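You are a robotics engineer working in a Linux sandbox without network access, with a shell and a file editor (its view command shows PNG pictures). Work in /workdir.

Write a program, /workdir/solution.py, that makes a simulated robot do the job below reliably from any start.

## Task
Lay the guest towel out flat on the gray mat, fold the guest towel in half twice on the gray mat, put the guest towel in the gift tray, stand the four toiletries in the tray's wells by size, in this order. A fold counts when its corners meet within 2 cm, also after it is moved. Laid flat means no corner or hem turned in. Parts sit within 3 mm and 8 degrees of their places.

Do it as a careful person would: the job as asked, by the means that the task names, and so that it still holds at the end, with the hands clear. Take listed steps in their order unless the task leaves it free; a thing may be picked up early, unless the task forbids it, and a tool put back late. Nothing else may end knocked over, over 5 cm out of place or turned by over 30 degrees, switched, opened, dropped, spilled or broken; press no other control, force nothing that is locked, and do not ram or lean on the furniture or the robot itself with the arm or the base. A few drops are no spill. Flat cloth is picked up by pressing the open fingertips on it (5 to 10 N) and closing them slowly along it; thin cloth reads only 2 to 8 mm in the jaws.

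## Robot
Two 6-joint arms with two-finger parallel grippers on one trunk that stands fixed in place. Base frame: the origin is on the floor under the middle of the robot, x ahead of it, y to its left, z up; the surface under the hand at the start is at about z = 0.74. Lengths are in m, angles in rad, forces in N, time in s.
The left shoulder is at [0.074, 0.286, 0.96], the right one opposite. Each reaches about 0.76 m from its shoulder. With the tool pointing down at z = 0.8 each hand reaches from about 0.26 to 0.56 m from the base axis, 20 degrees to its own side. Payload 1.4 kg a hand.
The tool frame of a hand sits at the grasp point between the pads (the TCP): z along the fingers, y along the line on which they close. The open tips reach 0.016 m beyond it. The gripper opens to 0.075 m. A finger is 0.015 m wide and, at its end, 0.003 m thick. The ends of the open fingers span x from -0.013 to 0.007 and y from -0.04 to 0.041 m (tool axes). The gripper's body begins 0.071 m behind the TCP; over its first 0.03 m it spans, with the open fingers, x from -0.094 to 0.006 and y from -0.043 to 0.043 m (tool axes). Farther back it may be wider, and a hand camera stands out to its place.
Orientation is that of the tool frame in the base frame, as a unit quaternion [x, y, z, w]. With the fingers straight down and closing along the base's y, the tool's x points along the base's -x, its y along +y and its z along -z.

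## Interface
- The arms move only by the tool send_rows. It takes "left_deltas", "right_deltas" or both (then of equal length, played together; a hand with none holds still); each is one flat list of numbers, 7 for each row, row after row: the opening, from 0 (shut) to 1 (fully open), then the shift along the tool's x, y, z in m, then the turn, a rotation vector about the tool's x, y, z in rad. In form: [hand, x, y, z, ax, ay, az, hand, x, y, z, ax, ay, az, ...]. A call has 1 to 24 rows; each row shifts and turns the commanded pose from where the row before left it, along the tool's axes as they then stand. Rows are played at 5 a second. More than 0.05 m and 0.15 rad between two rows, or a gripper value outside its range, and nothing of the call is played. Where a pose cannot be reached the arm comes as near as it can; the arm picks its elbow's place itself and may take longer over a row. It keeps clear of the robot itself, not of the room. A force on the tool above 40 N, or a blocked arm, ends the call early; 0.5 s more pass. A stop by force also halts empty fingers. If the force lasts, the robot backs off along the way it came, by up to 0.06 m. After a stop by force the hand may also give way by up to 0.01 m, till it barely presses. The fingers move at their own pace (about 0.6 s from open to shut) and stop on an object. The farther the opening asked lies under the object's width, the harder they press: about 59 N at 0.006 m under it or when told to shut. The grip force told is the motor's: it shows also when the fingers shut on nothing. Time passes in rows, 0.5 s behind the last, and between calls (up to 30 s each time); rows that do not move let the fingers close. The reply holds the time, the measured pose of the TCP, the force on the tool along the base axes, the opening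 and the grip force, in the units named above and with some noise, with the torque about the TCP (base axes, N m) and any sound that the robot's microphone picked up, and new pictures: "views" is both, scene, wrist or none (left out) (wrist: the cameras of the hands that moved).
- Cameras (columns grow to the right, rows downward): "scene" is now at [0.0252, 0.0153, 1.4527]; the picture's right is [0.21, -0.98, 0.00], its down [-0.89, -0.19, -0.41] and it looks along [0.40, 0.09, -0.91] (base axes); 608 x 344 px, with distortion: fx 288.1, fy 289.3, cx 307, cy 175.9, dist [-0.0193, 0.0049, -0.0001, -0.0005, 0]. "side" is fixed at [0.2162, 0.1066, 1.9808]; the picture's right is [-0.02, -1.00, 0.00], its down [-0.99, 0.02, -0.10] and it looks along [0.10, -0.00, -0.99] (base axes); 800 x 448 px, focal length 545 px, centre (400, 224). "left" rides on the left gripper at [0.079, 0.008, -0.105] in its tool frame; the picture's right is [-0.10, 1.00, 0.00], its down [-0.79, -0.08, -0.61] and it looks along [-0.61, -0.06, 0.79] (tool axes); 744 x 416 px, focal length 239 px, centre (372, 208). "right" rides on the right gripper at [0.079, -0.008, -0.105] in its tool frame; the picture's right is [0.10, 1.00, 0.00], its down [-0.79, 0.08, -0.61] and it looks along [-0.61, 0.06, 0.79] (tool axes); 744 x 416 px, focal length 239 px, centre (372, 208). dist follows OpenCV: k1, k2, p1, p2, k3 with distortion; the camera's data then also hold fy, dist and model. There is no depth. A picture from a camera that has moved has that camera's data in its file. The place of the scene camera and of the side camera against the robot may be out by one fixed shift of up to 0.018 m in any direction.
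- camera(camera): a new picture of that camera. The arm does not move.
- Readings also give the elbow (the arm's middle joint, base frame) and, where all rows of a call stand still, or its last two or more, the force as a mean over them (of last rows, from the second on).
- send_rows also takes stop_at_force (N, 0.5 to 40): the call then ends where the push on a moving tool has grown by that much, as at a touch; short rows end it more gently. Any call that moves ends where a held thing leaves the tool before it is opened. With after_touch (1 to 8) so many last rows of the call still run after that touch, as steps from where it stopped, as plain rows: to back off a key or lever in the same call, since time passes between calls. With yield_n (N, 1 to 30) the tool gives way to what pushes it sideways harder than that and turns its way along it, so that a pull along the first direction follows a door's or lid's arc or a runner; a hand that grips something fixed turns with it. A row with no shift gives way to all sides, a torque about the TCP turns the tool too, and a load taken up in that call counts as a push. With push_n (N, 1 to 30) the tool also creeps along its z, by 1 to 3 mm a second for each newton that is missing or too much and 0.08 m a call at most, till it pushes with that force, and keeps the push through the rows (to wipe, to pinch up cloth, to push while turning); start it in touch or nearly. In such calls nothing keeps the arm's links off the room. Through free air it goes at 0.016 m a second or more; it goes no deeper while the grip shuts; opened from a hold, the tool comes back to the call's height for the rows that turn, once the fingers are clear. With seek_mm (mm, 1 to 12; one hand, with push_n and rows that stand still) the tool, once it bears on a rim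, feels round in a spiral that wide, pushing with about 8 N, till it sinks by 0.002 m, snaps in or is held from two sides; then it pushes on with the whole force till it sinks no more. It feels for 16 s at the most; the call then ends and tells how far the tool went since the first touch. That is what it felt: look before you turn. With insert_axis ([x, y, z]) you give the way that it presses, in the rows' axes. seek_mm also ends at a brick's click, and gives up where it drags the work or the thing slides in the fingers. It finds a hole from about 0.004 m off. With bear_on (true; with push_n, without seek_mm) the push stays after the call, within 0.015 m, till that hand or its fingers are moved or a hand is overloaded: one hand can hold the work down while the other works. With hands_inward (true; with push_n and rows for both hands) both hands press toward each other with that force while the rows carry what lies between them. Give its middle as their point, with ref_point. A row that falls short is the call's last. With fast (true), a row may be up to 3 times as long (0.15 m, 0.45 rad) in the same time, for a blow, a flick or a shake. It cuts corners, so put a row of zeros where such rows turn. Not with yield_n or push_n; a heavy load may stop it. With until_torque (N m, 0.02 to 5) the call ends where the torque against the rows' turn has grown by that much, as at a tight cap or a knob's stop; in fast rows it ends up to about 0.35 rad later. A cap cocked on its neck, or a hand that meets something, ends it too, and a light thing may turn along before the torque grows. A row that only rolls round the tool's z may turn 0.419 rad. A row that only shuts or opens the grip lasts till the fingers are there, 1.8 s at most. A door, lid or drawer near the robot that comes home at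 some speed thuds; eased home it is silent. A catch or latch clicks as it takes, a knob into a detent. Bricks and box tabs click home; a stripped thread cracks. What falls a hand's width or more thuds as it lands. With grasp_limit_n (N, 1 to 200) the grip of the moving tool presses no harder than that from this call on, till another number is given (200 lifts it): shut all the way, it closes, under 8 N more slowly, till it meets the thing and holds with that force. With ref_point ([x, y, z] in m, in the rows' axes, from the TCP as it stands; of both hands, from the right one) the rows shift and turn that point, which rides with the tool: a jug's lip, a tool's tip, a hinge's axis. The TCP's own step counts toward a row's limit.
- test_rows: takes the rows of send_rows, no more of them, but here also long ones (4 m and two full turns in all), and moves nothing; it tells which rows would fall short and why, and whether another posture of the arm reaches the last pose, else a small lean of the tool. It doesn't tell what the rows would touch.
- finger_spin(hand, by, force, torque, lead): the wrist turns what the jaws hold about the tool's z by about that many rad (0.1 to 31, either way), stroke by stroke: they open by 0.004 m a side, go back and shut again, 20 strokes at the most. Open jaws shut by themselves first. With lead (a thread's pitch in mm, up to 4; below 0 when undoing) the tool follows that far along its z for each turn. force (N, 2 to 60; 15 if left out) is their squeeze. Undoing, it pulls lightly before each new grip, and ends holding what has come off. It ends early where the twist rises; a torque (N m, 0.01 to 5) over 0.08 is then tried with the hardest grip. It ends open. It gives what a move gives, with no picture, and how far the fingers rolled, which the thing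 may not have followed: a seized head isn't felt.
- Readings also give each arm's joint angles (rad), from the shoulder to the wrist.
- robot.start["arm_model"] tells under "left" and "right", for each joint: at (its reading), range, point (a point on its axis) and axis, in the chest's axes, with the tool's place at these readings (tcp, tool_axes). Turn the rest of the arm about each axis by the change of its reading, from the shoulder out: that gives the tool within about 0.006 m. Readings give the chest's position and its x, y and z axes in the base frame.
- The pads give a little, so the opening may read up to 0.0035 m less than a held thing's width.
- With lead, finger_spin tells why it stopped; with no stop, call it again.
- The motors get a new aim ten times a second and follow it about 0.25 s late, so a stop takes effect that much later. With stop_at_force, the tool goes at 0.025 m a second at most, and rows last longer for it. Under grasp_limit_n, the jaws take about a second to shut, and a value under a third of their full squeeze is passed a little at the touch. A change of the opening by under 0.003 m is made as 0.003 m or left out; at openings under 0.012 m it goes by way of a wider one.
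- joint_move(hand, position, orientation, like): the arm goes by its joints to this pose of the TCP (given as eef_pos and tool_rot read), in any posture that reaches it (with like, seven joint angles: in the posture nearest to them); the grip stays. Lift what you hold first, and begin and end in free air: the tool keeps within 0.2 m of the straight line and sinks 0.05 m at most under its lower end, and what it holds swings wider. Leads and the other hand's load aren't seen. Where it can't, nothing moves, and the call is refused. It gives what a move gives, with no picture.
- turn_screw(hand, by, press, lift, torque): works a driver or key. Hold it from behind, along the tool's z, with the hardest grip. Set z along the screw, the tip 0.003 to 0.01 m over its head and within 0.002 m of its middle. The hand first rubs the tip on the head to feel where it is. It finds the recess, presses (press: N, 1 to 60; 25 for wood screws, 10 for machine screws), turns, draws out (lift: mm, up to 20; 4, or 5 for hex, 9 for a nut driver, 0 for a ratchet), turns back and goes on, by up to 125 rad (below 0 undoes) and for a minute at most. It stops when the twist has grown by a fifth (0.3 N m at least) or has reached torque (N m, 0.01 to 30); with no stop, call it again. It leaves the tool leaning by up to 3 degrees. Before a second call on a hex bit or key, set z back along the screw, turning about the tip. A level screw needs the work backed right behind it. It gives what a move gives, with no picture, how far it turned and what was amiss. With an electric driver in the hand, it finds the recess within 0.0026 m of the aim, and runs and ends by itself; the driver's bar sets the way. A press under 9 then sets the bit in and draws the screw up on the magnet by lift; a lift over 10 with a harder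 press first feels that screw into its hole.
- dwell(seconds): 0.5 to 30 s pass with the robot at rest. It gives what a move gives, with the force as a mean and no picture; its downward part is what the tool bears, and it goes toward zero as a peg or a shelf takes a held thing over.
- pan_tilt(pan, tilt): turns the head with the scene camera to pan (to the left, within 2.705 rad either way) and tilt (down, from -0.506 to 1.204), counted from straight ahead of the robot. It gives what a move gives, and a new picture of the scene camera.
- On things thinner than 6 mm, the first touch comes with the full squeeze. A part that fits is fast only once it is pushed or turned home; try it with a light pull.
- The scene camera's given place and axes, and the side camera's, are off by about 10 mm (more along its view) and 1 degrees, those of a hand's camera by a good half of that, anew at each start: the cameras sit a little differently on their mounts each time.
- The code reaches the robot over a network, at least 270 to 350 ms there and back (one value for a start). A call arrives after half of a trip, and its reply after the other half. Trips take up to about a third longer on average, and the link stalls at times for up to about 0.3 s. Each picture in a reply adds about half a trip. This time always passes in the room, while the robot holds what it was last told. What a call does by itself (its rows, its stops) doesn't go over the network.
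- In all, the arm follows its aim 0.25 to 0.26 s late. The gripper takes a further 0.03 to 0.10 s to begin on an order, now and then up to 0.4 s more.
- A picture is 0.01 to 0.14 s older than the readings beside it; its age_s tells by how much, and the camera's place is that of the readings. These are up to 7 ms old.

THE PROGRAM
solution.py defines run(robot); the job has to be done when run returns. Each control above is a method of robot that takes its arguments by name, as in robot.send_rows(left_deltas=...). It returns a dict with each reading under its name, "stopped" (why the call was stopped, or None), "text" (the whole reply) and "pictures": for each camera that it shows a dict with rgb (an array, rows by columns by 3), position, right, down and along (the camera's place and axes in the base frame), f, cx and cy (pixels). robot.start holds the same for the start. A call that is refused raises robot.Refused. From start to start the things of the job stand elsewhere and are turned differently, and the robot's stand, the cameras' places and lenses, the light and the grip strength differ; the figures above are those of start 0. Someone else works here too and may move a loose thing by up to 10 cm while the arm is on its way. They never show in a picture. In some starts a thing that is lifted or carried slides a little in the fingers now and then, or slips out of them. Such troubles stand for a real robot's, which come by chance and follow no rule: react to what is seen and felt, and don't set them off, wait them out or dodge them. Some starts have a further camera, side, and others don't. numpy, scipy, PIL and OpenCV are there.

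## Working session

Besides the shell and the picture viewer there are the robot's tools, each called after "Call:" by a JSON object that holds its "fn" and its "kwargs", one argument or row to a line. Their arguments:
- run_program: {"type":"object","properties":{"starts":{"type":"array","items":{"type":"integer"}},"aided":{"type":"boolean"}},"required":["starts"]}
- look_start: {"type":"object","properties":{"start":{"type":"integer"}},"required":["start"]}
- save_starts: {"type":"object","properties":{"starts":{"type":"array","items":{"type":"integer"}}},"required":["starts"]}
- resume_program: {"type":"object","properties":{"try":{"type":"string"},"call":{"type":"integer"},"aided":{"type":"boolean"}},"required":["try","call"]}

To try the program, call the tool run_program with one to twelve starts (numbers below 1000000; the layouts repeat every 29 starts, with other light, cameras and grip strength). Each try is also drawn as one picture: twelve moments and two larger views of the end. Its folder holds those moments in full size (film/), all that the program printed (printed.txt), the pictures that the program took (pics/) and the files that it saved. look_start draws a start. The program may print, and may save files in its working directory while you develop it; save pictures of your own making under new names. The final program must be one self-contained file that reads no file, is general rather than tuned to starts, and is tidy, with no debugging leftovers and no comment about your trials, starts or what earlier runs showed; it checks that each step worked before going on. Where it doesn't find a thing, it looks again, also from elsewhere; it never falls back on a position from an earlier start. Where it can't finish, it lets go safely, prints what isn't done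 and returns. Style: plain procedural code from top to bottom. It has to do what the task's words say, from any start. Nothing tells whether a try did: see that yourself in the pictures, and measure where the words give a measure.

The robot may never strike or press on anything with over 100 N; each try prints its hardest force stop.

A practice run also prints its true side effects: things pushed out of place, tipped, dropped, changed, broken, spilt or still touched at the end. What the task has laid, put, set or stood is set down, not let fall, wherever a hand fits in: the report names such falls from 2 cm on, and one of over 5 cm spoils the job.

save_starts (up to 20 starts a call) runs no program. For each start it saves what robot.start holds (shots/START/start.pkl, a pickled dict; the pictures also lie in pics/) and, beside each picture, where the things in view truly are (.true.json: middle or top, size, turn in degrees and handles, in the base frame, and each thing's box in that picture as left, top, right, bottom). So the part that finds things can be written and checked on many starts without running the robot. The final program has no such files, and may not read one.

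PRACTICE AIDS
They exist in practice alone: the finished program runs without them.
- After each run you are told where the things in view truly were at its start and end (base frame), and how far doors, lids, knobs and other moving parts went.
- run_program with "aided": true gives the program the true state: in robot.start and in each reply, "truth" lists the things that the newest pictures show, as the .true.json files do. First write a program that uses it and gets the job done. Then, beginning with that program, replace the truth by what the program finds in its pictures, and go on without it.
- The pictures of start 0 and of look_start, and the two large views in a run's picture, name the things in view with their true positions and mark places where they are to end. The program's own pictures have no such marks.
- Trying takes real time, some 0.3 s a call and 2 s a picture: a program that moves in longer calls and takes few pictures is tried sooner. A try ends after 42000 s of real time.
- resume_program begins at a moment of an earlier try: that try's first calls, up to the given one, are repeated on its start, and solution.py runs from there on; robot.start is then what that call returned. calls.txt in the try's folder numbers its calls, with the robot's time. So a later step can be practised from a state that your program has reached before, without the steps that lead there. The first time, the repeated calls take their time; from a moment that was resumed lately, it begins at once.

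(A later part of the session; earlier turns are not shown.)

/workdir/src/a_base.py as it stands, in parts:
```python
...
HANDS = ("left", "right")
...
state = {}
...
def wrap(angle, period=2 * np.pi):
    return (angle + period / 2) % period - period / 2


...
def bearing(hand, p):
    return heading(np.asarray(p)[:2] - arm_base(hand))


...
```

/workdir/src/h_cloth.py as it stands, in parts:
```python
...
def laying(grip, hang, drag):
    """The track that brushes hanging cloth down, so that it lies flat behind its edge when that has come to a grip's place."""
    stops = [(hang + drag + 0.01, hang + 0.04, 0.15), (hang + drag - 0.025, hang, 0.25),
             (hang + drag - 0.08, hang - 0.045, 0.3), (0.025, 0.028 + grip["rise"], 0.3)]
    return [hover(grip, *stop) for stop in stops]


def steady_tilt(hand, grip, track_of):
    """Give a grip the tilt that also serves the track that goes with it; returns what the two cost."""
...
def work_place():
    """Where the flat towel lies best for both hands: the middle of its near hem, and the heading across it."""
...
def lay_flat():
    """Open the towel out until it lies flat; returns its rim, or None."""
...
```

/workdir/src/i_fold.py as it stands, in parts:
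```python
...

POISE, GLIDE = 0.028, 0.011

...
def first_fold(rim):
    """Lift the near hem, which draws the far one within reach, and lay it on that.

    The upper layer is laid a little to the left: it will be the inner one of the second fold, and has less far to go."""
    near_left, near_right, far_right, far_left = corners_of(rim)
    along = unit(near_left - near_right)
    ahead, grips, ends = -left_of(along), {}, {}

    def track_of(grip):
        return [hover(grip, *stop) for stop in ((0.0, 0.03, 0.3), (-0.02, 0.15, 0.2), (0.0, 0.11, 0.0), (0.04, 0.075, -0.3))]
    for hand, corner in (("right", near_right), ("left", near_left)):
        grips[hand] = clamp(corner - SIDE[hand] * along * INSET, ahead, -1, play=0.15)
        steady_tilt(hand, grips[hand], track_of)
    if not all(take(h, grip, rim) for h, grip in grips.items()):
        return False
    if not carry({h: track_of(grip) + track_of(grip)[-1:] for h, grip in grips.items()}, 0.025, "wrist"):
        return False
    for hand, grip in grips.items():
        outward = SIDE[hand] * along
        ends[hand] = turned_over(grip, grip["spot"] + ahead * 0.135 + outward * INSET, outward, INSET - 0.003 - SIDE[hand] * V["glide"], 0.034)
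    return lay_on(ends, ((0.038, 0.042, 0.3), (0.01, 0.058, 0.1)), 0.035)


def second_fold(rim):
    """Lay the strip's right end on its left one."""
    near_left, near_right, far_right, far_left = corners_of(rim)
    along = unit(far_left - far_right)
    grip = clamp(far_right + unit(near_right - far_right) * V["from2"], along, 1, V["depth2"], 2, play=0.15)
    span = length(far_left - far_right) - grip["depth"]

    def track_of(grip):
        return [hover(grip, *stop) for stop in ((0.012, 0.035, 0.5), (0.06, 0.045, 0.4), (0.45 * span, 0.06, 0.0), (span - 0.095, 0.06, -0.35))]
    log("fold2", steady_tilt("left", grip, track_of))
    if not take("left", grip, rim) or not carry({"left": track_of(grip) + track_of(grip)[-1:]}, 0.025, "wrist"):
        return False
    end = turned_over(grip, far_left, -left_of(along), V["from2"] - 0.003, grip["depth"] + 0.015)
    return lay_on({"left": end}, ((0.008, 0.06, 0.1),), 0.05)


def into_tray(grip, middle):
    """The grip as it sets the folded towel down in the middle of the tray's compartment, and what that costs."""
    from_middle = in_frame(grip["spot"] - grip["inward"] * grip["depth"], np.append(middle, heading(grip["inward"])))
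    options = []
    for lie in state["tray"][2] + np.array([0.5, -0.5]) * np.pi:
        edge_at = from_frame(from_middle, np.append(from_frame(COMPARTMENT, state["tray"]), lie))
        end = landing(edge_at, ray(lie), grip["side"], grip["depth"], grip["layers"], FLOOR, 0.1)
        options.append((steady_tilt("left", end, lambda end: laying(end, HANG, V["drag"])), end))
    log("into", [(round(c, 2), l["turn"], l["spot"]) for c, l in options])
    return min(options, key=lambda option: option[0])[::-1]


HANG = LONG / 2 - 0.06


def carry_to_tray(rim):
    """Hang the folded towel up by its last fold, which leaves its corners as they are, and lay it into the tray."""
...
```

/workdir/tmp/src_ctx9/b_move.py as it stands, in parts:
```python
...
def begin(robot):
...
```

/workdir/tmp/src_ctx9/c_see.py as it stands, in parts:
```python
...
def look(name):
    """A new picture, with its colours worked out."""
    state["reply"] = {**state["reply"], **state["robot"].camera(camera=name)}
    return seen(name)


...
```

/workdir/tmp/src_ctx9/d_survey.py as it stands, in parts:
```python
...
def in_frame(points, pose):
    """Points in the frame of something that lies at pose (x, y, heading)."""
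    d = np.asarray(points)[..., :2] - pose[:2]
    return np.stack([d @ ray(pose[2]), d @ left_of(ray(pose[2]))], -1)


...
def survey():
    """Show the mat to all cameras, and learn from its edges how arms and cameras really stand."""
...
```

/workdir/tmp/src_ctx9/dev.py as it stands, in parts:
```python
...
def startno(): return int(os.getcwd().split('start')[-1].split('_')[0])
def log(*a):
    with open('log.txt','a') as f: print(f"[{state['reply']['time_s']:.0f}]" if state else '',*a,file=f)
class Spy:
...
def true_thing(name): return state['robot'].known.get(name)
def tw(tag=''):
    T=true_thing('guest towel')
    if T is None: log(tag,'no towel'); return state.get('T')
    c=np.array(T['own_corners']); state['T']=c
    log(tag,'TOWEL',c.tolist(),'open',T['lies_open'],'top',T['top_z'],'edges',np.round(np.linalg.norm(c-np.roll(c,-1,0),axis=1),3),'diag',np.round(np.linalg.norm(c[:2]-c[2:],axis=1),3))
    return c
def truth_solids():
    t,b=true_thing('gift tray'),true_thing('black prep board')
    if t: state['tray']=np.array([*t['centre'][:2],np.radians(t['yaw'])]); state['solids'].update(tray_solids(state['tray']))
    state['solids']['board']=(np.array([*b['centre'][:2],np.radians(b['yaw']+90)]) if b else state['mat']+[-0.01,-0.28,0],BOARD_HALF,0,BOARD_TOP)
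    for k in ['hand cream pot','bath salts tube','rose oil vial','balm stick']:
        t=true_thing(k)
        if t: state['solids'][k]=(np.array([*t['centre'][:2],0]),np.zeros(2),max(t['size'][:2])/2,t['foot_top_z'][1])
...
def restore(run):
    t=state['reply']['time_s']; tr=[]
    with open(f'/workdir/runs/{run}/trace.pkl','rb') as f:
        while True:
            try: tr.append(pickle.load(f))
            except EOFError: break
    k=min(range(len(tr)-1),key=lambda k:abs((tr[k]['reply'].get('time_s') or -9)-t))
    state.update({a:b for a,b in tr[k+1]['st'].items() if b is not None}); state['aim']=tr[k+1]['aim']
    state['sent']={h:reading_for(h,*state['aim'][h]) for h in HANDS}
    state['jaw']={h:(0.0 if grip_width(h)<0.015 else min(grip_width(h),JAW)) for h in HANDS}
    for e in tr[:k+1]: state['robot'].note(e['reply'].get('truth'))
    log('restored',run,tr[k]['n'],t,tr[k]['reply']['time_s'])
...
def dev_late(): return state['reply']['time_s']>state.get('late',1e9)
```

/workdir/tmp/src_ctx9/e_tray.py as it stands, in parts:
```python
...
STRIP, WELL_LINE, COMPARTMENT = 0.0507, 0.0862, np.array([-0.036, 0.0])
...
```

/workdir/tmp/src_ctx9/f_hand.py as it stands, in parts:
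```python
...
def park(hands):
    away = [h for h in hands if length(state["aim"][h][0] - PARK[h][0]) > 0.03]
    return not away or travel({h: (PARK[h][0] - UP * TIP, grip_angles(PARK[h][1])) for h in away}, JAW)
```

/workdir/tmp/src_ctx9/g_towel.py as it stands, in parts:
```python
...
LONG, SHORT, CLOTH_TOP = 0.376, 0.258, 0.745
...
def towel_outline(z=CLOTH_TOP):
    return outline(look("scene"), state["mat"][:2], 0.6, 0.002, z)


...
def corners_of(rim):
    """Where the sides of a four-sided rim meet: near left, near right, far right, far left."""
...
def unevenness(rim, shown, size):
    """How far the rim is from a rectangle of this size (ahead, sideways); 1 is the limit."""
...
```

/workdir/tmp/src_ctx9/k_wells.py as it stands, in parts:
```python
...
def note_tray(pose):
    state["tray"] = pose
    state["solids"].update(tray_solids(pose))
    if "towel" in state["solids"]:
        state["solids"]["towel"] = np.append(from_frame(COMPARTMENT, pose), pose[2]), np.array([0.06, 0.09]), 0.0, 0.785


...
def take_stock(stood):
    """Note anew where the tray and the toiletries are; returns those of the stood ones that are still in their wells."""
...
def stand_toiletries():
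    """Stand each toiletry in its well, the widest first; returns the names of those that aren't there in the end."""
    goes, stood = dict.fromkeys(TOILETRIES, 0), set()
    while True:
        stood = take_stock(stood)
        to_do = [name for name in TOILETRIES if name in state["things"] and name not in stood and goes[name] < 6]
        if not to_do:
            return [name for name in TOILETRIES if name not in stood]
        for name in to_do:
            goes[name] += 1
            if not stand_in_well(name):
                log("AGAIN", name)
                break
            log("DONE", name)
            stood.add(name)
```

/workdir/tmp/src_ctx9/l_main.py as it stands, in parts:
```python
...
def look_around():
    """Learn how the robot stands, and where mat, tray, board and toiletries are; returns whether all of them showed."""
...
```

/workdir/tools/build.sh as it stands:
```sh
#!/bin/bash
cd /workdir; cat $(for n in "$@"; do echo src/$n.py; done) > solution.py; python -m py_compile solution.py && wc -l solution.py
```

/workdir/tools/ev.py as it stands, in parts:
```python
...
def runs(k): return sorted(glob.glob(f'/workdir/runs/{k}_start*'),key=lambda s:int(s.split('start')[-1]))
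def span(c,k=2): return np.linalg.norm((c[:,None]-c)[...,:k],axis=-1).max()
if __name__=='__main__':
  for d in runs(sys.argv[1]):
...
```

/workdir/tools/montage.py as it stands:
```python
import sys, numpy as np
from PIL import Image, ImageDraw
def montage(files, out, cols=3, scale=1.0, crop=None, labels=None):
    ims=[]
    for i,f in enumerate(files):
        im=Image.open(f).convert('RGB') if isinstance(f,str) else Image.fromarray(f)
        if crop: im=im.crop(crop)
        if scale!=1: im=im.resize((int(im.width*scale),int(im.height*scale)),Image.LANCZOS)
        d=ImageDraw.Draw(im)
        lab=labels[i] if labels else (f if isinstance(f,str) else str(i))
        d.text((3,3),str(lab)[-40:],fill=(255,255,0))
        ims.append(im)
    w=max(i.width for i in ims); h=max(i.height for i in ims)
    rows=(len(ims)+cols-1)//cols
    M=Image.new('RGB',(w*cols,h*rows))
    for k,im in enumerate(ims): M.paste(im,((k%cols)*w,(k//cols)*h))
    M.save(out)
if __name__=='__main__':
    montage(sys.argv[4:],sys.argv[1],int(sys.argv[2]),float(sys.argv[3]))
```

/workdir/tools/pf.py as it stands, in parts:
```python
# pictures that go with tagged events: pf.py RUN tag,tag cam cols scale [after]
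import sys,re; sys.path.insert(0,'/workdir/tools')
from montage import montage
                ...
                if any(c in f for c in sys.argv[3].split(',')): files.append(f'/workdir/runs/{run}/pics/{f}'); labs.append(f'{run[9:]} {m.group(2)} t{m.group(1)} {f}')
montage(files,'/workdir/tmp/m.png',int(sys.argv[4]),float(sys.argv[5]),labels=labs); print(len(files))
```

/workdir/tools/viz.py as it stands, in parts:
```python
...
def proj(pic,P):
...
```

```bash
cd /workdir; python - <<'E'
p='src/i_fold.py'; s=open(p).read()
s=s.replace('''options.append((steady_tilt("left", end, lambda end: laying(end, HANG, V["drag"])), end))''','''roll = abs(wrap(end["yaw"] - bearing("left", edge_at)))
        options.append((steady_tilt("left", end, lambda end: laying(end, HANG, V["drag"])) + 0.3 * roll, end))''')
s=s.replace('''HANG = LONG / 2 - 0.06


''','').replace("POISE, GLIDE = 0.028, 0.011","POISE, GLIDE, HANG = 0.028, 0.011, LONG / 2 - 0.06")
open(p,'w').write(s)
p='src/k_wells.py'; s=open(p).read()
s=s.replace("np.array([0.06, 0.09]), 0.0, 0.785","np.array([0.06, 0.09]), 0.0, 0.795")
s=s.replace('''        for name in to_do:
            goes[name] += 1''','''        for name in to_do:
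            if dev_late(): return to_do
            goes[name] += 1''')
open(p,'w').write(s)
E
cat > src/x11.py <<'E'

DEV_VIEWS,DEV_SCENE,DEV_BOTH='wrist',None,'both'
def run(robot):
    global V,DEV_VIEWS
    n=startno(); robot=Spy(robot); begin(robot); v=n//29%12; state['late']=300
    V=dict(glide=(0.011,0.006,0.015)[v%3],from2=(0.04,0.03)[v//3%2],depth2=0.035,depth3=(0.055,0.045)[v//6],drag=(0.01,0.03)[v%2]); log(V)
    if 'fake' in os.getcwd(): survey(); truth_solids()
    else: log('survey',look_around(),state.get('mat'),state.get('tray'),true_thing('gift tray'),state['solids'].get('board'),true_thing('black prep board'))
    state['place']=work_place(); log('place',state['place'])
    rim=lay_flat()
    if rim is None: return
    log('FLAT'); state['fine']=True
    if not first_fold(rim): return log('MISS')
    park(HANDS); rim,shown=towel_outline(0.749); c=tw('fold1'); log('uneven',unevenness(rim,shown,np.array([SHORT/2,LONG])),corners_of(rim))
    if not second_fold(rim): return log('MISS')
    park(HANDS); rim,shown=towel_outline(0.757); c=tw('fold2'); log('uneven',unevenness(rim,shown,np.array([SHORT/2,LONG/2])),corners_of(rim))
    if 'fake' not in os.getcwd(): take_stock(set())
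    if not carry_to_tray(rim): return log('MISS')
    park(HANDS); rim,shown=towel_outline(0.772); c=tw('after tray'); log('uneven',unevenness(rim,shown,np.array([SHORT/2,LONG/2])),in_frame(corners_of(rim),state['tray'])-COMPARTMENT,true_thing('guest towel'),true_thing('gift tray'))
    if 'fake' in os.getcwd(): return
    state['late']=470; state['fine']=False; DEV_VIEWS=None
    state['solids']['towel']=None; note_tray(state['tray'])
    log('left',stand_toiletries()); park(HANDS); look('scene'); tw('after all')
E
tools/build.sh a_base b_move c_see d_survey e_tray f_hand g_towel h_cloth i_fold j_things k_wells l_main dev x11; python tools/undef.py; PAT="MISS|into|far|fold2|set|pin" python tools/fake.py 712 747 2>&1 | cut -c1-220
```

```text
2016 solution.py
undefined set() unused {'rec', 'note', 'nip', '__getattr__', 'next_job', 'GLIDE', '__init__', 'restore'}
712 ok sim 198 calls 77 real 6
[30] set left [ 0. -0.  0.] [0.3695 0.0968] [0.2009 0.     0.    ]
[74] set left [0. 0. 0.] [0.2808 0.4173] [1.5717 0.     0.    ]
[74] set right [0. 0. 0.] [0.2811 0.0833] [1.5717 0.25   0.    ]
[109] far right [0.418  0.0649] None None 0.09500000001402256 0.07499999998176543
[109] far left [0.418  0.4404] None None 0.09499999999990151 0.07500000000003393
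[111] far right [0.418  0.0649] [0.4091 0.0649] 0.13501625165009504 0.06312651246143235 0.04559999998551234
[111] far left [0.418  0.4404] [0.4089 0.4405] 0.13350476753627114 0.06290235750357476 0.04560000000000819
[112] far right [0.4091 0.0649] [0.4107 0.065 ] 0.133588107195106 0.04560344512852854 0.06159999998490373
[112] far left [0.4089 0.4405] [0.4088 0.4405] 0.13349614619225375 0.0439022914343712 0.06160000000001675
[116] far right [0.4107 0.065 ] [0.4108 0.065 ] 0.13350189375493213 0.0303250357492828 0.036154073470932246
[116] far left [0.4088 0.4405] None 0.1334990199735929 0.03022732718375398 0.03565490638769775
[116] set right [-0.0001 -0.     -0.    ] [0.3767 0.0929] [-4.7086  0.1     0.    ]
[116] set left [ 0.  0. -0.] [0.3749 0.4344] [-4.7086  0.      0.    ]
[118] pin [ 0.0037 -0.      0.0062] [0.0038 0.     0.0057]
[127] fold2 0.0
[143] far left [0.4043 0.4356] [0.4057 0.4374] None 0.09129339480749513 0.060000000000004605
[145] far left [0.4057 0.4374] [0.4055 0.4391] None 0.05972268167212901 0.06720000000000448
[149] far left [0.4055 0.4391] [0.4054 0.4393] None 0.04466976382873275 0.043070388360817446
[149] set left [ 0.0001 -0.0002 -0.    ] [0.3689 0.389 ] [0.009 0.    0.   ]
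[151] pin [0.0001 0.0053 0.0131]
747 ok sim 199 calls 77 real 7
[30] set left [ 0. -0.  0.] [0.3695 0.1167] [0.2026 0.     0.    ]
[74] set left [0. 0. 0.] [0.2802 0.437 ] [1.5734 0.     0.    ]
[74] set right [0. 0. 0.] [0.2811 0.103 ] [1.5734 0.3    0.    ]
[109] far right [0.4158 0.0829] None None 0.09500000001562628 0.07499999998985973
[109] far left [0.4183 0.4592] None None 0.09499999999967942 0.07500000000032292
[111] far right [0.4158 0.0829] [0.4098 0.0859] 0.13350325081700518 0.0660056578483081 0.045599999991772555
[111] far left [0.4183 0.4592] [0.4093 0.4607] 0.13350013906902722 0.06299547398076172 0.04560000000037867
[112] far right [0.4098 0.0859] [0.4099 0.0844] 0.1335022607153759 0.04400452618598573 0.06159999999542254
[112] far left [0.4093 0.4607] [0.4093 0.4607] 0.13350013906902708 0.04399490804840291 0.061600000000389565
[116] far right [0.4099 0.0844] [0.4099 0.0844] 0.13350070484138687 0.030232984907337834 0.03640209705006936
[116] far left [0.4093 0.4607] None 0.13349999762593717 0.030227327183755776 0.03565490638769786
[116] set right [-0. -0.  0.] [0.3759 0.1074] [-4.7122  0.15    0.    ]
[116] set left [ 0.  0. -0.] [0.3753 0.4497] [-4.7122  0.      0.    ]
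[118] pin [ 0.0038 -0.      0.0064] [0.0038 0.     0.0057]
[127] fold2 0.0
[144] far left [0.4056 0.455 ] [0.4054 0.4567] None 0.09372764365737256 0.06000000000040062
[146] far left [0.4054 0.4567] [0.4053 0.4584] None 0.05967959729292841 0.0672000000004328
[150] far left [0.4053 0.4584] [0.4053 0.4585] None 0.04461990615150902 0.043070388360817446
[150] set left [ 0.0001 -0.0002 -0.    ] [0.3686 0.4083] [0.007 0.    0.   ]
[151] pin [0.     0.0054 0.0131]
```

```bash
cd /workdir; sed -i 's/SIDE\[hand\] \* V\["glide"\], 0.034)/SIDE[hand] * V["glide"], 0.038)/; s/grip\["depth"\] + 0.015)/grip["depth"] + 0.02)/; s/((0.038, 0.042, 0.3), (0.01, 0.058, 0.1))/((0.034, 0.042, 0.3), (0.006, 0.058, 0.1))/; s/((0.008, 0.06, 0.1),)/((0.004, 0.06, 0.1),)/' src/i_fold.py; tools/build.sh a_base b_move c_see d_survey e_tray f_hand g_towel h_cloth i_fold j_things k_wells l_main dev x11; PAT="MISS|into" python tools/fake.py 712 2>&1 | cut -c1-220; python -c "
print([696+29*v+l for v,l in enumerate([16,22,6,10,25,0,21,18,15,4,13,20])])"
```

```text
2016 solution.py
712 ok sim 198 calls 77 real 8
[160] into [(np.float64(21.72), array([-3.0067, -0.45  ,  0.2   ]), array([ 0.5247, -0.0634])), (np.float64(0.95), array([-0.0401,  0.65  ,  0.2   ]), array([ 0.5272, -0.1361]))]
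[712, 747, 760, 793, 837, 841, 891, 917, 943, 961, 999, 1035]
```

Call:
{"fn": "run_program", "kwargs": {
  "starts": [712,747,760,793,837,841,891,917,943,961,999,1035],
  "aided": true
}}

```text
start 712: the program ran to its end; ended at 338 s after 132 calls; force stops 0; side effects: none; picture: runs/025_start712/film.png
truly, at the start (base frame, m): guest towel middle [0.443, 0.332, 0.761], its own corners [[0.403, 0.438, 0.743], [0.375, 0.281, 0.743], [0.344, 0.229, 0.743], [0.457, 0.426, 0.787]], 31% lying open; gray mat top [0.421, 0.14, 0.74], turned -90.0 degrees; gift tray top [0.526, -0.1, 0.755], turned -178.0 degrees; gift tray middle [0.49, -0.101, 0.762], turned -178.0 degrees; hand cream pot middle [0.279, -0.139, 0.774], turned -88.0 degrees; rose oil vial middle [0.337, -0.276, 0.785], turned -114.0 degrees; bath salts tube middle [0.276, -0.059, 0.779], turned -88.0 degrees; balm stick middle [0.391, -0.261, 0.783], turned -110.0 degrees; black prep board middle [0.407, -0.153, 0.745], turned -88.0 degrees
truly, at the end (base frame, m): guest towel middle [0.336, 0.254, 0.747], its own corners [[0.495, 0.103, 0.743], [0.244, 0.059, 0.747], [0.299, 0.368, 0.753], [0.385, 0.36, 0.743]], 84% lying open; gray mat top [0.421, 0.14, 0.74], turned -90.0 degrees; gift tray top [0.526, -0.1, 0.755], turned -178.0 degrees; gift tray middle [0.49, -0.101, 0.762], turned -178.0 degrees; hand cream pot middle [0.279, -0.139, 0.774], turned -88.0 degrees; rose oil vial middle [0.337, -0.276, 0.785], turned -114.0 degrees; bath salts tube middle [0.276, -0.059, 0.779], turned -88.0 degrees; balm stick middle [0.391, -0.261, 0.783], turned -110.0 degrees; black prep board middle [0.407, -0.153, 0.745], turned -88.0 degrees

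start 747: the program ran to its end; ended at 506 s after 188 calls; force stops 0; side effects: none; picture: runs/025_start747/film.png
truly, at the start (base frame, m): guest towel middle [0.443, 0.332, 0.761], its own corners [[0.403, 0.438, 0.743], [0.375, 0.281, 0.743], [0.344, 0.229, 0.743], [0.457, 0.426, 0.787]], 31% lying open; gray mat top [0.421, 0.14, 0.74], turned -90.0 degrees; gift tray top [0.531, -0.049, 0.755], turned -90.0 degrees; gift tray middle [0.531, -0.085, 0.762], turned -90.0 degrees; hand cream pot middle [0.29, -0.138, 0.774], turned -89.0 degrees; rose oil vial middle [0.292, -0.264, 0.785], turned -89.0 degrees; bath salts tube middle [0.292, -0.035, 0.779], turned 78.0 degrees; balm stick middle [0.291, -0.206, 0.783], turned -89.0 degrees; black prep board middle [0.418, -0.154, 0.745], turned -89.0 degrees
truly, at the end (base frame, m): guest towel middle [0.513, -0.059, 0.774], its own corners [[0.595, -0.093, 0.758], [0.597, -0.106, 0.763], [0.585, -0.132, 0.762], [0.545, -0.14, 0.777]], 24% lying open; gray mat top [0.421, 0.14, 0.74], turned -90.0 degrees; gift tray top [0.531, -0.049, 0.755], turned -90.0 degrees; gift tray middle [0.531, -0.085, 0.762], turned -90.0 degrees; hand cream pot middle [0.614, -0.171, 0.779], turned -132.0 degrees; rose oil vial middle [0.551, -0.171, 0.79], turned -103.0 degrees; bath salts tube middle [0.493, -0.172, 0.784], turned 48.0 degrees; balm stick middle [0.291, -0.206, 0.783], turned -89.0 degrees; black prep board middle [0.418, -0.154, 0.745], turned -89.0 degrees

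start 760: the program ran to its end; ended at 318 s after 129 calls; force stops 0; side effects: none; picture: runs/025_start760/film.png
truly, at the start (base frame, m): guest towel middle [0.493, 0.432, 0.761], its own corners [[0.453, 0.538, 0.743], [0.425, 0.381, 0.743], [0.394, 0.329, 0.743], [0.507, 0.526, 0.787]], 31% lying open; gray mat top [0.471, 0.24, 0.74], turned -90.0 degrees; gift tray top [0.501, -0.024, 0.755], turned -90.0 degrees; gift tray middle [0.501, -0.06, 0.762], turned -90.0 degrees; hand cream pot middle [0.333, -0.042, 0.774], turned -90.0 degrees; rose oil vial middle [0.327, -0.19, 0.785], turned 85.0 degrees; bath salts tube middle [0.333, 0.038, 0.779], turned -90.0 degrees; balm stick middle [0.333, -0.11, 0.783], turned -90.0 degrees; black prep board middle [0.461, -0.06, 0.745], turned -90.0 degrees
truly, at the end (base frame, m): guest towel middle [0.423, 0.302, 0.753], its own corners [[0.379, 0.346, 0.743], [0.465, 0.472, 0.743], [0.337, 0.2, 0.743], [0.365, 0.095, 0.743]], 46% lying open; gray mat top [0.471, 0.24, 0.74], turned -90.0 degrees; gift tray top [0.501, -0.024, 0.755], turned -90.0 degrees; gift tray middle [0.501, -0.06, 0.762], turned -90.0 degrees; hand cream pot middle [0.333, -0.042, 0.774], turned -90.0 degrees; rose oil vial middle [0.327, -0.19, 0.785], turned 85.0 degrees; bath salts tube middle [0.333, 0.038, 0.779], turned -90.0 degrees; balm stick middle [0.333, -0.11, 0.783], turned -90.0 degrees

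start 793: the program ran to its end; ended at 354 s after 141 calls; force stops 0; side effects: none; picture: runs/025_start793/film.png
truly, at the start (base frame, m): guest towel middle [0.393, 0.432, 0.761], its own corners [[0.353, 0.538, 0.743], [0.325, 0.381, 0.743], [0.294, 0.329, 0.743], [0.407, 0.526, 0.787]], 31% lying open; gray mat top [0.371, 0.24, 0.74], turned -90.0 degrees; gift tray top [0.505, 0.069, 0.755], turned 178.0 degrees; gift tray middle [0.469, 0.071, 0.762], turned 178.0 degrees; hand cream pot middle [0.255, 0.001, 0.774], turned -89.0 degrees; rose oil vial middle [0.258, -0.125, 0.785], turned -89.0 degrees; bath salts tube middle [0.358, -0.121, 0.779], turned 92.0 degrees; balm stick middle [0.284, 0.064, 0.783], turned 167.0 degrees; black prep board middle [0.383, -0.014, 0.745], turned -89.0 degrees
truly, at the end (base frame, m): guest towel middle [0.334, 0.452, 0.746], its own corners [[0.242, 0.245, 0.743], [0.484, 0.304, 0.743], [0.386, 0.535, 0.749], [0.34, 0.58, 0.743]], 75% lying open; gray mat top [0.371, 0.24, 0.74], turned -90.0 degrees; gift tray top [0.505, 0.069, 0.755], turned 178.0 degrees; gift tray middle [0.469, 0.071, 0.762], turned 178.0 degrees; hand cream pot middle [0.255, 0.001, 0.774], turned -89.0 degrees; rose oil vial middle [0.258, -0.125, 0.785], turned -89.0 degrees; bath salts tube middle [0.358, -0.121, 0.779], turned 92.0 degrees; balm stick middle [0.284, 0.064, 0.783], turned 167.0 degrees

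start 837: the program ran to its end; ended at 349 s after 133 calls; force stops 0; side effects: none; picture: runs/025_start837/film.png
truly, at the start (base frame, m): guest towel middle [0.393, 0.432, 0.761], its own corners [[0.353, 0.538, 0.743], [0.325, 0.381, 0.743], [0.294, 0.329, 0.743], [0.407, 0.526, 0.787]], 31% lying open; gray mat top [0.371, 0.24, 0.74], turned -90.0 degrees; gift tray top [0.487, 0.047, 0.755], turned -155.0 degrees; gift tray middle [0.454, 0.032, 0.762], turned -155.0 degrees; hand cream pot middle [0.233, -0.042, 0.774], turned -90.0 degrees; rose oil vial middle [0.335, -0.23, 0.755], turned 2.0 degrees; bath salts tube middle [0.233, 0.038, 0.779], turned -90.0 degrees; balm stick middle [0.289, -0.234, 0.751], turned -1.0 degrees; black prep board middle [0.361, -0.06, 0.745], turned -90.0 degrees
truly, at the end (base frame, m): guest towel middle [0.358, 0.486, 0.754], its own corners [[0.331, 0.664, 0.743], [0.355, 0.616, 0.743], [0.352, 0.26, 0.758], [0.458, 0.437, 0.743]], 36% lying open; gray mat top [0.371, 0.24, 0.74], turned -90.0 degrees; gift tray top [0.487, 0.047, 0.755], turned -155.0 degrees; gift tray middle [0.454, 0.032, 0.762], turned -155.0 degrees; hand cream pot middle [0.233, -0.042, 0.774], turned -90.0 degrees; rose oil vial middle [0.335, -0.23, 0.755], turned 2.0 degrees; bath salts tube middle [0.233, 0.038, 0.779], turned -90.0 degrees; balm stick middle [0.289, -0.234, 0.751], turned -1.0 degrees

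start 841: the program ran to its end; ended at 477 s after 174 calls; force stops 0; side effects: none; picture: runs/025_start841/film.png
truly, at the start (base frame, m): guest towel middle [0.393, 0.382, 0.761], its own corners [[0.353, 0.488, 0.743], [0.325, 0.331, 0.743], [0.294, 0.279, 0.743], [0.407, 0.476, 0.787]], 31% lying open; gray mat top [0.371, 0.19, 0.74], turned -90.0 degrees; gift tray top [0.401, -0.074, 0.755], turned -90.0 degrees; gift tray middle [0.401, -0.11, 0.762], turned -90.0 degrees; hand cream pot middle [0.233, -0.092, 0.774], turned -90.0 degrees; rose oil vial middle [0.233, -0.218, 0.785], turned -90.0 degrees; bath salts tube middle [0.244, -0.005, 0.779], turned 74.0 degrees; balm stick middle [0.233, -0.16, 0.783], turned -90.0 degrees; black prep board middle [0.361, -0.11, 0.745], turned -90.0 degrees
truly, at the end (base frame, m): guest towel middle [0.391, -0.084, 0.769], its own corners [[0.465, -0.161, 0.775], [0.469, -0.149, 0.773], [0.462, -0.153, 0.776], [0.434, -0.173, 0.781]], 27% lying open; gray mat top [0.371, 0.19, 0.74], turned -90.0 degrees; gift tray top [0.401, -0.074, 0.755], turned -90.0 degrees; gift tray middle [0.401, -0.11, 0.762], turned -90.0 degrees; hand cream pot middle [0.482, -0.196, 0.779], turned -133.0 degrees; rose oil vial middle [0.421, -0.197, 0.79], turned -149.0 degrees; bath salts tube middle [0.363, -0.197, 0.784], turned 28.0 degrees; balm stick middle [0.233, -0.16, 0.783], turned -90.0 degrees; black prep board middle [0.361, -0.11, 0.745], turned -90.0 degrees

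start 891: the program ran to its end; ended at 324 s after 131 calls; force stops 0; side effects: none; picture: runs/025_start891/film.png
truly, at the start (base frame, m): guest towel middle [0.493, 0.432, 0.761], its own corners [[0.453, 0.538, 0.743], [0.425, 0.382, 0.743], [0.394, 0.329, 0.743], [0.507, 0.526, 0.787]], 31% lying open; gray mat top [0.471, 0.24, 0.74], turned -90.0 degrees; gift tray top [0.525, 0.072, 0.755], turned -103.0 degrees; gift tray middle [0.517, 0.037, 0.762], turned -103.0 degrees; hand cream pot middle [0.408, -0.212, 0.77], turned 109.0 degrees; rose oil vial middle [0.333, -0.168, 0.785], turned -90.0 degrees; bath salts tube middle [0.333, 0.038, 0.779], turned -90.0 degrees; balm stick middle [0.333, -0.11, 0.783], turned -90.0 degrees; black prep board middle [0.461, -0.06, 0.745], turned -90.0 degrees
truly, at the end (base frame, m): guest towel middle [0.423, 0.355, 0.749], its own corners [[0.492, 0.513, 0.743], [0.351, 0.547, 0.746], [0.561, 0.241, 0.743], [0.382, 0.296, 0.744]], 54% lying open; gray mat top [0.471, 0.24, 0.74], turned -90.0 degrees; gift tray top [0.525, 0.072, 0.755], turned -103.0 degrees; gift tray middle [0.517, 0.037, 0.762], turned -103.0 degrees; hand cream pot middle [0.408, -0.212, 0.77], turned 109.0 degrees; rose oil vial middle [0.333, -0.168, 0.785], turned -90.0 degrees; bath salts tube middle [0.333, 0.038, 0.779], turned -90.0 degrees; balm stick middle [0.333, -0.11, 0.783], turned -90.0 degrees

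start 917: the program ran to its end; ended at 329 s after 130 calls; force stops 0; side effects: none; picture: runs/025_start917/film.png
truly, at the start (base frame, m): guest towel middle [0.493, 0.432, 0.761], its own corners [[0.453, 0.538, 0.743], [0.425, 0.381, 0.743], [0.394, 0.329, 0.743], [0.507, 0.526, 0.787]], 31% lying open; gray mat top [0.471, 0.24, 0.74], turned -90.0 degrees; gift tray top [0.541, 0.047, 0.755], turned -173.0 degrees; gift tray middle [0.506, 0.043, 0.762], turned -173.0 degrees; hand cream pot middle [0.324, -0.04, 0.774], turned -90.0 degrees; rose oil vial middle [0.324, -0.166, 0.785], turned -90.0 degrees; bath salts tube middle [0.324, 0.04, 0.779], turned -90.0 degrees; balm stick middle [0.324, -0.108, 0.783], turned -90.0 degrees; black prep board middle [0.452, -0.057, 0.745], turned -90.0 degrees
truly, at the end (base frame, m): guest towel middle [0.37, 0.413, 0.746], its own corners [[0.353, 0.628, 0.743], [0.43, 0.527, 0.743], [0.308, 0.2, 0.747], [0.536, 0.305, 0.745]], 70% lying open; gray mat top [0.471, 0.24, 0.74], turned -90.0 degrees; gift tray top [0.541, 0.047, 0.755], turned -173.0 degrees; gift tray middle [0.506, 0.043, 0.762], turned -173.0 degrees; hand cream pot middle [0.324, -0.04, 0.774], turned -90.0 degrees; rose oil vial middle [0.324, -0.166, 0.785], turned -90.0 degrees; bath salts tube middle [0.324, 0.04, 0.779], turned -90.0 degrees; balm stick middle [0.324, -0.108, 0.783], turned -90.0 degrees

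start 943: the program ran to its end; ended at 354 s after 145 calls; force stops 0; side effects: none; picture: runs/025_start943/film.png
truly, at the start (base frame, m): guest towel middle [0.493, 0.532, 0.761], its own corners [[0.453, 0.638, 0.743], [0.425, 0.482, 0.743], [0.394, 0.429, 0.743], [0.507, 0.626, 0.787]], 31% lying open; gray mat top [0.471, 0.34, 0.74], turned -90.0 degrees; gift tray top [0.501, 0.076, 0.755], turned -90.0 degrees; gift tray middle [0.501, 0.04, 0.762], turned -90.0 degrees; hand cream pot middle [0.333, 0.058, 0.774], turned -90.0 degrees; rose oil vial middle [0.333, -0.068, 0.785], turned -90.0 degrees; bath salts tube middle [0.333, 0.138, 0.779], turned -90.0 degrees; balm stick middle [0.335, -0.02, 0.783], turned 11.0 degrees; black prep board middle [0.461, 0.04, 0.745], turned -90.0 degrees
truly, at the end (base frame, m): guest towel middle [0.359, 0.398, 0.75], its own corners [[0.352, 0.281, 0.743], [0.44, 0.258, 0.743], [0.311, 0.603, 0.755], [0.503, 0.516, 0.752]], 53% lying open; gray mat top [0.471, 0.34, 0.74], turned -90.0 degrees; gift tray top [0.501, 0.076, 0.755], turned -90.0 degrees; gift tray middle [0.501, 0.04, 0.762], turned -90.0 degrees; hand cream pot middle [0.333, 0.058, 0.774], turned -89.0 degrees; rose oil vial middle [0.333, -0.068, 0.785], turned -90.0 degrees; bath salts tube middle [0.333, 0.138, 0.779], turned -90.0 degrees; balm stick middle [0.335, -0.02, 0.783], turned 11.0 degrees

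start 961: the program ran to its end; ended at 302 s after 121 calls; force stops 1, the hardest at 48 N; side effects: none; picture: runs/025_start961/film.png
truly, at the start (base frame, m): guest towel middle [0.393, 0.432, 0.761], its own corners [[0.353, 0.538, 0.743], [0.325, 0.381, 0.743], [0.294, 0.329, 0.743], [0.407, 0.526, 0.787]], 31% lying open; gray mat top [0.371, 0.24, 0.74], turned -90.0 degrees; gift tray top [0.389, -0.006, 0.755], turned 2.0 degrees; gift tray middle [0.425, -0.005, 0.762], turned 2.0 degrees; hand cream pot middle [0.328, -0.175, 0.774], turned -95.0 degrees; rose oil vial middle [0.232, -0.191, 0.785], turned -138.0 degrees; bath salts tube middle [0.233, 0.038, 0.779], turned -90.0 degrees; balm stick middle [0.233, -0.11, 0.783], turned -90.0 degrees; black prep board middle [0.361, -0.06, 0.745], turned -90.0 degrees
truly, at the end (base frame, m): guest towel middle [0.328, 0.342, 0.747], its own corners [[0.455, 0.212, 0.743], [0.293, 0.129, 0.743], [0.404, 0.483, 0.743], [0.303, 0.549, 0.747]], 56% lying open; gray mat top [0.371, 0.24, 0.74], turned -90.0 degrees; gift tray top [0.389, -0.008, 0.755], turned 3.0 degrees; gift tray middle [0.425, -0.006, 0.762], turned 3.0 degrees; hand cream pot middle [0.328, -0.175, 0.774], turned -95.0 degrees; rose oil vial middle [0.232, -0.191, 0.785], turned -138.0 degrees; bath salts tube middle [0.233, 0.038, 0.779], turned -90.0 degrees; balm stick middle [0.233, -0.11, 0.783], turned -90.0 degrees

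start 999: the program ran to its end; ended at 485 s after 175 calls; force stops 1, the hardest at 40 N; side effects: none; picture: runs/025_start999/film.png
truly, at the start (base frame, m): guest towel middle [0.393, 0.432, 0.761], its own corners [[0.353, 0.538, 0.743], [0.325, 0.381, 0.743], [0.294, 0.329, 0.743], [0.407, 0.526, 0.787]], 31% lying open; gray mat top [0.371, 0.24, 0.74], turned -90.0 degrees; gift tray top [0.401, -0.024, 0.755], turned -90.0 degrees; gift tray middle [0.401, -0.06, 0.762], turned -90.0 degrees; hand cream pot middle [0.233, -0.042, 0.774], turned -90.0 degrees; rose oil vial middle [0.241, -0.23, 0.754], turned -1.0 degrees; bath salts tube middle [0.233, 0.038, 0.779], turned -90.0 degrees; balm stick middle [0.243, -0.102, 0.783], turned 125.0 degrees; black prep board middle [0.361, -0.06, 0.745], turned -90.0 degrees
truly, at the end (base frame, m): guest towel middle [0.397, -0.025, 0.768], its own corners [[0.486, -0.084, 0.759], [0.484, -0.081, 0.765], [0.486, -0.089, 0.772], [0.46, -0.104, 0.778]], 27% lying open; gray mat top [0.371, 0.24, 0.74], turned -90.0 degrees; gift tray top [0.401, -0.024, 0.755], turned -90.0 degrees; gift tray middle [0.401, -0.06, 0.762], turned -90.0 degrees; hand cream pot middle [0.483, -0.146, 0.779], turned -165.0 degrees; rose oil vial middle [0.25, 0.123, 0.775], turned -145.0 degrees; bath salts tube middle [0.362, -0.146, 0.784], turned -77.0 degrees; balm stick middle [0.243, -0.102, 0.783], turned 125.0 degrees

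start 1035: the program ran to its end; ended at 503 s after 193 calls; force stops 0; side effects: none; picture: runs/025_start1035/film.png
truly, at the start (base frame, m): guest towel middle [0.493, 0.432, 0.761], its own corners [[0.453, 0.538, 0.743], [0.425, 0.381, 0.743], [0.394, 0.329, 0.743], [0.507, 0.526, 0.787]], 31% lying open; gray mat top [0.471, 0.24, 0.74], turned -90.0 degrees; gift tray top [0.501, -0.024, 0.755], turned -90.0 degrees; gift tray middle [0.501, -0.06, 0.762], turned -90.0 degrees; hand cream pot middle [0.333, -0.042, 0.774], turned -90.0 degrees; rose oil vial middle [0.332, -0.244, 0.754], turned -1.0 degrees; bath salts tube middle [0.333, 0.038, 0.779], turned -90.0 degrees; balm stick middle [0.333, -0.11, 0.783], turned -90.0 degrees; black prep board middle [0.461, -0.06, 0.745], turned -90.0 degrees
truly, at the end (base frame, m): guest towel middle [0.474, -0.022, 0.77], its own corners [[0.559, -0.092, 0.768], [0.549, -0.085, 0.778], [0.547, -0.076, 0.758], [0.563, -0.082, 0.758]], 25% lying open; gray mat top [0.471, 0.24, 0.74], turned -90.0 degrees; gift tray top [0.501, -0.024, 0.755], turned -90.0 degrees; gift tray middle [0.501, -0.06, 0.762], turned -90.0 degrees; hand cream pot middle [0.582, -0.147, 0.779], turned -135.0 degrees; rose oil vial middle [0.332, -0.244, 0.754], turned -1.0 degrees; bath salts tube middle [0.463, -0.147, 0.784], turned -120.0 degrees; balm stick middle [0.333, -0.11, 0.783], turned -90.0 degrees
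```

```bash
cd /workdir; cat tools/summ.py | head -30; python tools/summ.py 025 | cut -c1-260; echo; python tools/summ.py 024 | cut -c1-200
```

```text
import sys,re,glob,os,numpy as np
for d in sorted(glob.glob(f'/workdir/runs/{sys.argv[1]}_start*'),key=lambda s:int(s.split('start')[-1])):
    out=[]
    for l in open(d+'/log.txt'):
        m=re.match(r'\[(\d+)\] ([\w ]+?) TOWEL (\[\[.*\]\]) open ([\d.]+)',l)
        if m:
            c=np.array(eval(m.group(3))); t=m.group(2)
            if t.startswith('look'): out.append(f'L{float(m.group(4))*100:.0f}')
            elif t in('hung1','seesaw','shaken','hung2'): out.append(f'{t[0]+t[-1]}:{np.linalg.norm(c[0]-c[3])*100:.0f}')
            elif t=='fold1': 
                e=sorted(np.linalg.norm((c-np.roll(c,-1,0))[:,:2],axis=1))[:2]; out.append('F1 %.1f %.1f'%(e[0]*100,e[1]*100))
            elif t in('fold2','moved'): out.append('%s %.1f/%.1f'%(t,*[100*np.linalg.norm((c[:,None]-c)[...,:k],axis=-1).max() for k in(2,3)]))
        elif re.match(r'\[\d+\] closed',l): out.append(l.split()[2][0]+'%.1f'%(float(re.search(r'\] ([\d.]+) \[',l).group(1))*1000))
        elif re.match(r'\[\d+\] pair',l): out.append('('+l.split()[2]+')')
        elif re.match(r'\[\d+\] (MISS|FLAT)',l): out.append(l.split()[1])
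        elif 'passed its limit' in l: out.append('FORCE'+l.split()[0])
    print(os.path.basename(d)[9:],'v%d'%(int(d.split('start')[-1])//29%12),' '.join(out))
712 v0 L31 l2.6 L61 (BC) r6.1 l1.9 h1:21 MISS L32 (BC) r6.1 l2.6 h1:33 L90 (B-) r7.7 l2.9 h1:37 L91 l4.5 L49 (-B) r5.4 l6.1 h1:26 L84
747 v1 L31 l5.0 L66 (BC) r4.0 MISS L67 (BC) r6.4 l3.2 h1:21 L82 (BC) r4.4 l7.8 h1:35 L99 FLAT r5.0 l4.4 F1 0.5 0.9 l8.4 fold2 2.9/3.7 l14.4
760 v2 L31 l6.9 L70 (BC) r7.8 l2.5 h1:23 L86 (BC) r3.9 l5.1 h1:23 L87 (BC) r3.5 l4.6 h1:32 L86 l6.7 MISS L22 (--) (-B) (--) (--) l6.4 L46
793 v3 L31 l4.2 L60 (AB) (A-) r3.9 l2.3 h1:34 L56 (-A) (A-) r7.0 l6.0 h1:36 L52 (A-) r7.3 l4.4 h1:36 L57 l4.4 L42 (DA) (DA) (A-) r3.1 l6.0 h1:37 L75
837 v4 L31 l3.1 L59 (AC) r5.7 l2.4 h1:20 L43 (AC) r5.3 l4.2 h1:20 L42 (AC) r2.9 l2.7 h1:20 L42 l5.2 L53 (AC) r3.6 l2.1 MISS L36
841 v5 L31 l3.4 L68 (BC) r4.8 l4.1 h1:22 L87 (BC) r2.4 l3.1 h1:36 L100 FLAT r4.8 l2.7 F1 0.8 1.8 l4.8 fold2 3.9/3.9 l14.6
891 v6 L31 l6.5 L59 (AB) (AC) r4.8 l2.4 h1:19 L41 (AC) r3.8 l6.7 h1:20 L44 (AC) r4.3 l4.3 h1:21 L44 l4.3 MISS L28 (--) (--) (--) (--) l8.6 L54
917 v7 L31 l3.7 L60 (AC) r3.7 l5.3 MISS L42 (DA) (AC) l4.2 L43 (-A) (AD) (DA) l2.5 MISS L26 (--) (-D) (-D) (D-) l3.3 L47 (C-) (-C) (--) (--) l4.3 L54 (-C) r5.1 l6.2 h1:35 L70
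943 v8 L31 l3.4 L63 (BC) (-C) (-A) (C-) l4.1 MISS L27 (A-) (--) (-A) (--) l6.8 L34 (-C) (A-) (C-) (-C) l4.1 MISS L22 (--) (--) (--) (--) l5.1 L40 (--) (C-) (--) r4.4 l4.8 h1:29 L51 (C-) r4.4 l6.5 h1:27 L53
961 v9 L31 l3.7 L63 (BC) r4.5 FORCE#32 MISS L63 (BC) (-A) (C-) (-B) l3.0 L56 (CB) r2.1 l2.7 MISS L37 (-B) r4.2 l4.0 h1:35 L57 (AC) (-B) r3.8 l4.5 h1:36 L56
999 v10 L31 l5.3 L69 (BC) r4.6 l5.5 h1:20 L81 (BC) r2.8 l4.1 h1:35 L100 FLAT r5.1 l5.1 F1 0.1 0.3 l8.5 fold2 2.1/2.8 FORCE#121 l15.6
1035 v11 L31 l3.4 L58 (BC) r7.3 l2.7 MISS L22 (--) (--) (--) (--) l5.2 MISS L23 (--) (--) (--) (--) l6.0 L42 (DA) r5.0 l2.7 h1:35 L99 FLAT r5.0 l5.5 F1 1.0 2.1 l8.4 fold2 2.0/2.9 l11.2

350 v0 L31 l5.0 L68 (BC) r2.8 l3.1 h1:22 L83 (BC) r4.3 l4.0 h1:37 L100 FLAT r5.0 l2.8 F1 0.1 0.6 l8.7 fold2 2.1/2.2 l17.0
381 v1 L31 l6.0 L70 (BC) r4.8 l3.4 h1:20 L86 (BC) r2.4 l3.6 h1:36 L100 FLAT r3.1 l3.4 F1 0.8 2.2 l5.8 fold2 3.8/3.8 l17.0
412 v2 L31 l4.7 L73 (BC) r4.4 l3.6 h1:22 L81 (BC) r4.9 l3.2 h1:33 L93 (BC) r4.4 l2.9 h1:36 L100 FLAT r5.3 l3.8 F1 1.0 1.4
443 v3 L31 l3.7 L76 (BC) r4.7 l2.8 h1:21 L83 (BC) (-A) (C-) l4.0 L36 (BC) r2.2 l4.3 h1:35 MISS L97
474 v4 L31 l5.1 L61 (B-) (-A) (B-) (A-) l3.1 L73 (CB) (--) (--) (B-) r2.7 l2.7 h1:26 L79 (B-) r4.4 l7.1 h1:33 L99 FLAT r3.1 l4.8 F1 0.8 0.9
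507 v5 L31 l3.1 L74 (BC) r2.6 l2.9 h1:21 L84 (BC) r5.2 l3.6 h1:37 L99 FLAT r4.9 l4.7 F1 0.9 1.0 l8.6 fold2 3.3/3.7 l13.8
539 v6 L31 l3.7 L65 (BC) r6.5 l0.0 l0.0 MISS L65 (C-) (-A) l6.0 MISS L23 (-B) (AB) (A-) (--) l6.3 L35
570 v7 L31 l3.6 L64 (BC) r5.6 l4.8 h1:22 L85 (BC) r4.8 l2.8 h1:35 L99 FLAT r5.0 l3.0 F1 0.8 1.6 l4.0 fold2 3.6/4.0 l22.4
602 v8 L31 l3.6 L61 (BC) r5.0 l2.9 h1:22 L83 (BC) r4.3 l6.5 h1:34 L98 FLAT r4.3 l3.2 F1 2.1 2.6 l7.2 fold2 5.1/5.1 l16.9
633 v9 L31 l4.2 L71 (BC) r6.3 l3.9 h1:20 L82 (BC) r4.8 l6.0 h1:30 L96 FLAT r3.0 l3.0 F1 0.4 0.9 l7.5 fold2 4.0/4.0 l14.7
665 v10 L31 l4.4 L67 (BC) r5.3 l5.3 h1:21 L84 (BC) r4.6 l3.7 h1:36 L100 FLAT r4.4 l7.8 F1 0.5 1.9 l7.6 fold2 3.6/3.6 l33.8
695 v11 L31 l5.0 L65 (B-) (-A) (-A) (--) l2.7 L66 (CB) r3.8 l5.4 h1:34 L99 FLAT r3.4 l2.9 F1 0.4 1.2 l7.7 fold2 3.7/4.1 l15.7
```

```bash
cd /workdir; cat tools/pf.py; cat > tools/looks.py <<'E'
# top-down crops of every scene look in the flattening, with true corners: looks.py RUN [first [count]]
import sys,re,glob,os,pickle,numpy as np,cv2
sys.path.insert(0,'/workdir/tools'); import viz
from ev import runs
def trace(d):
    tr=[]
    with open(d+'/trace.pkl','rb') as f:
        while True:
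            try: tr.append(pickle.load(f))
            except EOFError: return tr
def topview(d,e,cam,c,mid,half=0.27,px=200,z=0.745):
    f=[x for x in e['files'] if cam in x][0]; im=cv2.imread(f'{d}/pics/{f}'); q={k:(np.array(v) if isinstance(v,list) else v) for k,v in e['reply']['pictures'][cam].items()}
    g=np.linspace(half,-half,px); X,Y=np.meshgrid(g+mid[0],g+mid[1],indexing='ij'); P=np.stack([X,Y,X*0+z],-1).reshape(-1,3)
    uv=(viz.proj(q,P)-0.5).reshape(px,px,2).astype(np.float32); o=cv2.remap(im,uv[...,0],uv[...,1],cv2.INTER_LINEAR)
    for n,p in zip('ABCD',c):
        u=(int((half-(p[1]-mid[1]))/2/half*px),int((half-(p[0]-mid[0]))/2/half*px)); cv2.circle(o,u,2,(0,0,255),-1); cv2.putText(o,n,(u[0]+3,u[1]-2),0,0.4,(0,0,0),1)
    return o
if __name__=='__main__':
    first=int(sys.argv[2]) if len(sys.argv)>2 else 1; cnt=int(sys.argv[3]) if len(sys.argv)>3 else 1; tiles=[]
    for R in sys.argv[1].split(','):
      for d in (runs(R) if len(R)==3 else ['/workdir/runs/'+R]):
        tr=trace(d); n=0; L=[]
        for l in open(d+'/log.txt'):
            if l.startswith('  #'): n=int(l.split()[0][1:])
            m=re.match(r'\[(\d+)\] look TOWEL (\[\[.*\]\]) open ([\d.]+)',l)
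            if m: L.append((n,np.array(eval(m.group(2))),m.group(3)))
        mat=tr[-1]['st']['mat']
        for k in range(first,first+cnt):
            if k>=len(L): tiles.append(np.zeros((260,260,3),np.uint8)); continue
            n,c,o=L[k]; t=topview(d,tr[n],'scene',c,[mat[0],mat[1]+0.12],0.3,260); cv2.putText(t,d.split('start')[-1]+f' {k} {o}',(2,12),0,0.45,(0,0,0),1); tiles.append(t)
    while len(tiles)%6: tiles.append(tiles[0]*0)
    cv2.imwrite('/workdir/tmp/m.png',np.vstack([np.hstack(tiles[i:i+6]) for i in range(0,len(tiles),6)]))
E
python tools/looks.py 024,025 1 1
```

```text
# pictures that go with tagged events: pf.py RUN tag,tag cam cols scale [after]
import sys,re; sys.path.insert(0,'/workdir/tools')
from montage import montage
files,labs=[],[]
for run in sys.argv[1].split(','):
    tags=sys.argv[2].split(','); last=[]; on=len(sys.argv)<7
    for l in open(f'/workdir/runs/{run}/log.txt'):
        if not on: on=sys.argv[6] in l; continue
        if l.startswith('  #'):
            f=re.findall(r"'(\d+_\w+\.png)'",l)
            if f: last=f
            continue
        m=re.match(r'\[(\d+)\] ([\w ]+?) TOWEL',l)
        if m and len(sys.argv)>7 and m.group(2)==sys.argv[7]: break
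        if m and m.group(2).split()[0] in tags:
            for f in last:
                if any(c in f for c in sys.argv[3].split(',')): files.append(f'/workdir/runs/{run}/pics/{f}'); labs.append(f'{run[9:]} {m.group(2)} t{m.group(1)} {f}')
montage(files,'/workdir/tmp/m.png',int(sys.argv[4]),float(sys.argv[5]),labels=labs); print(len(files))
```

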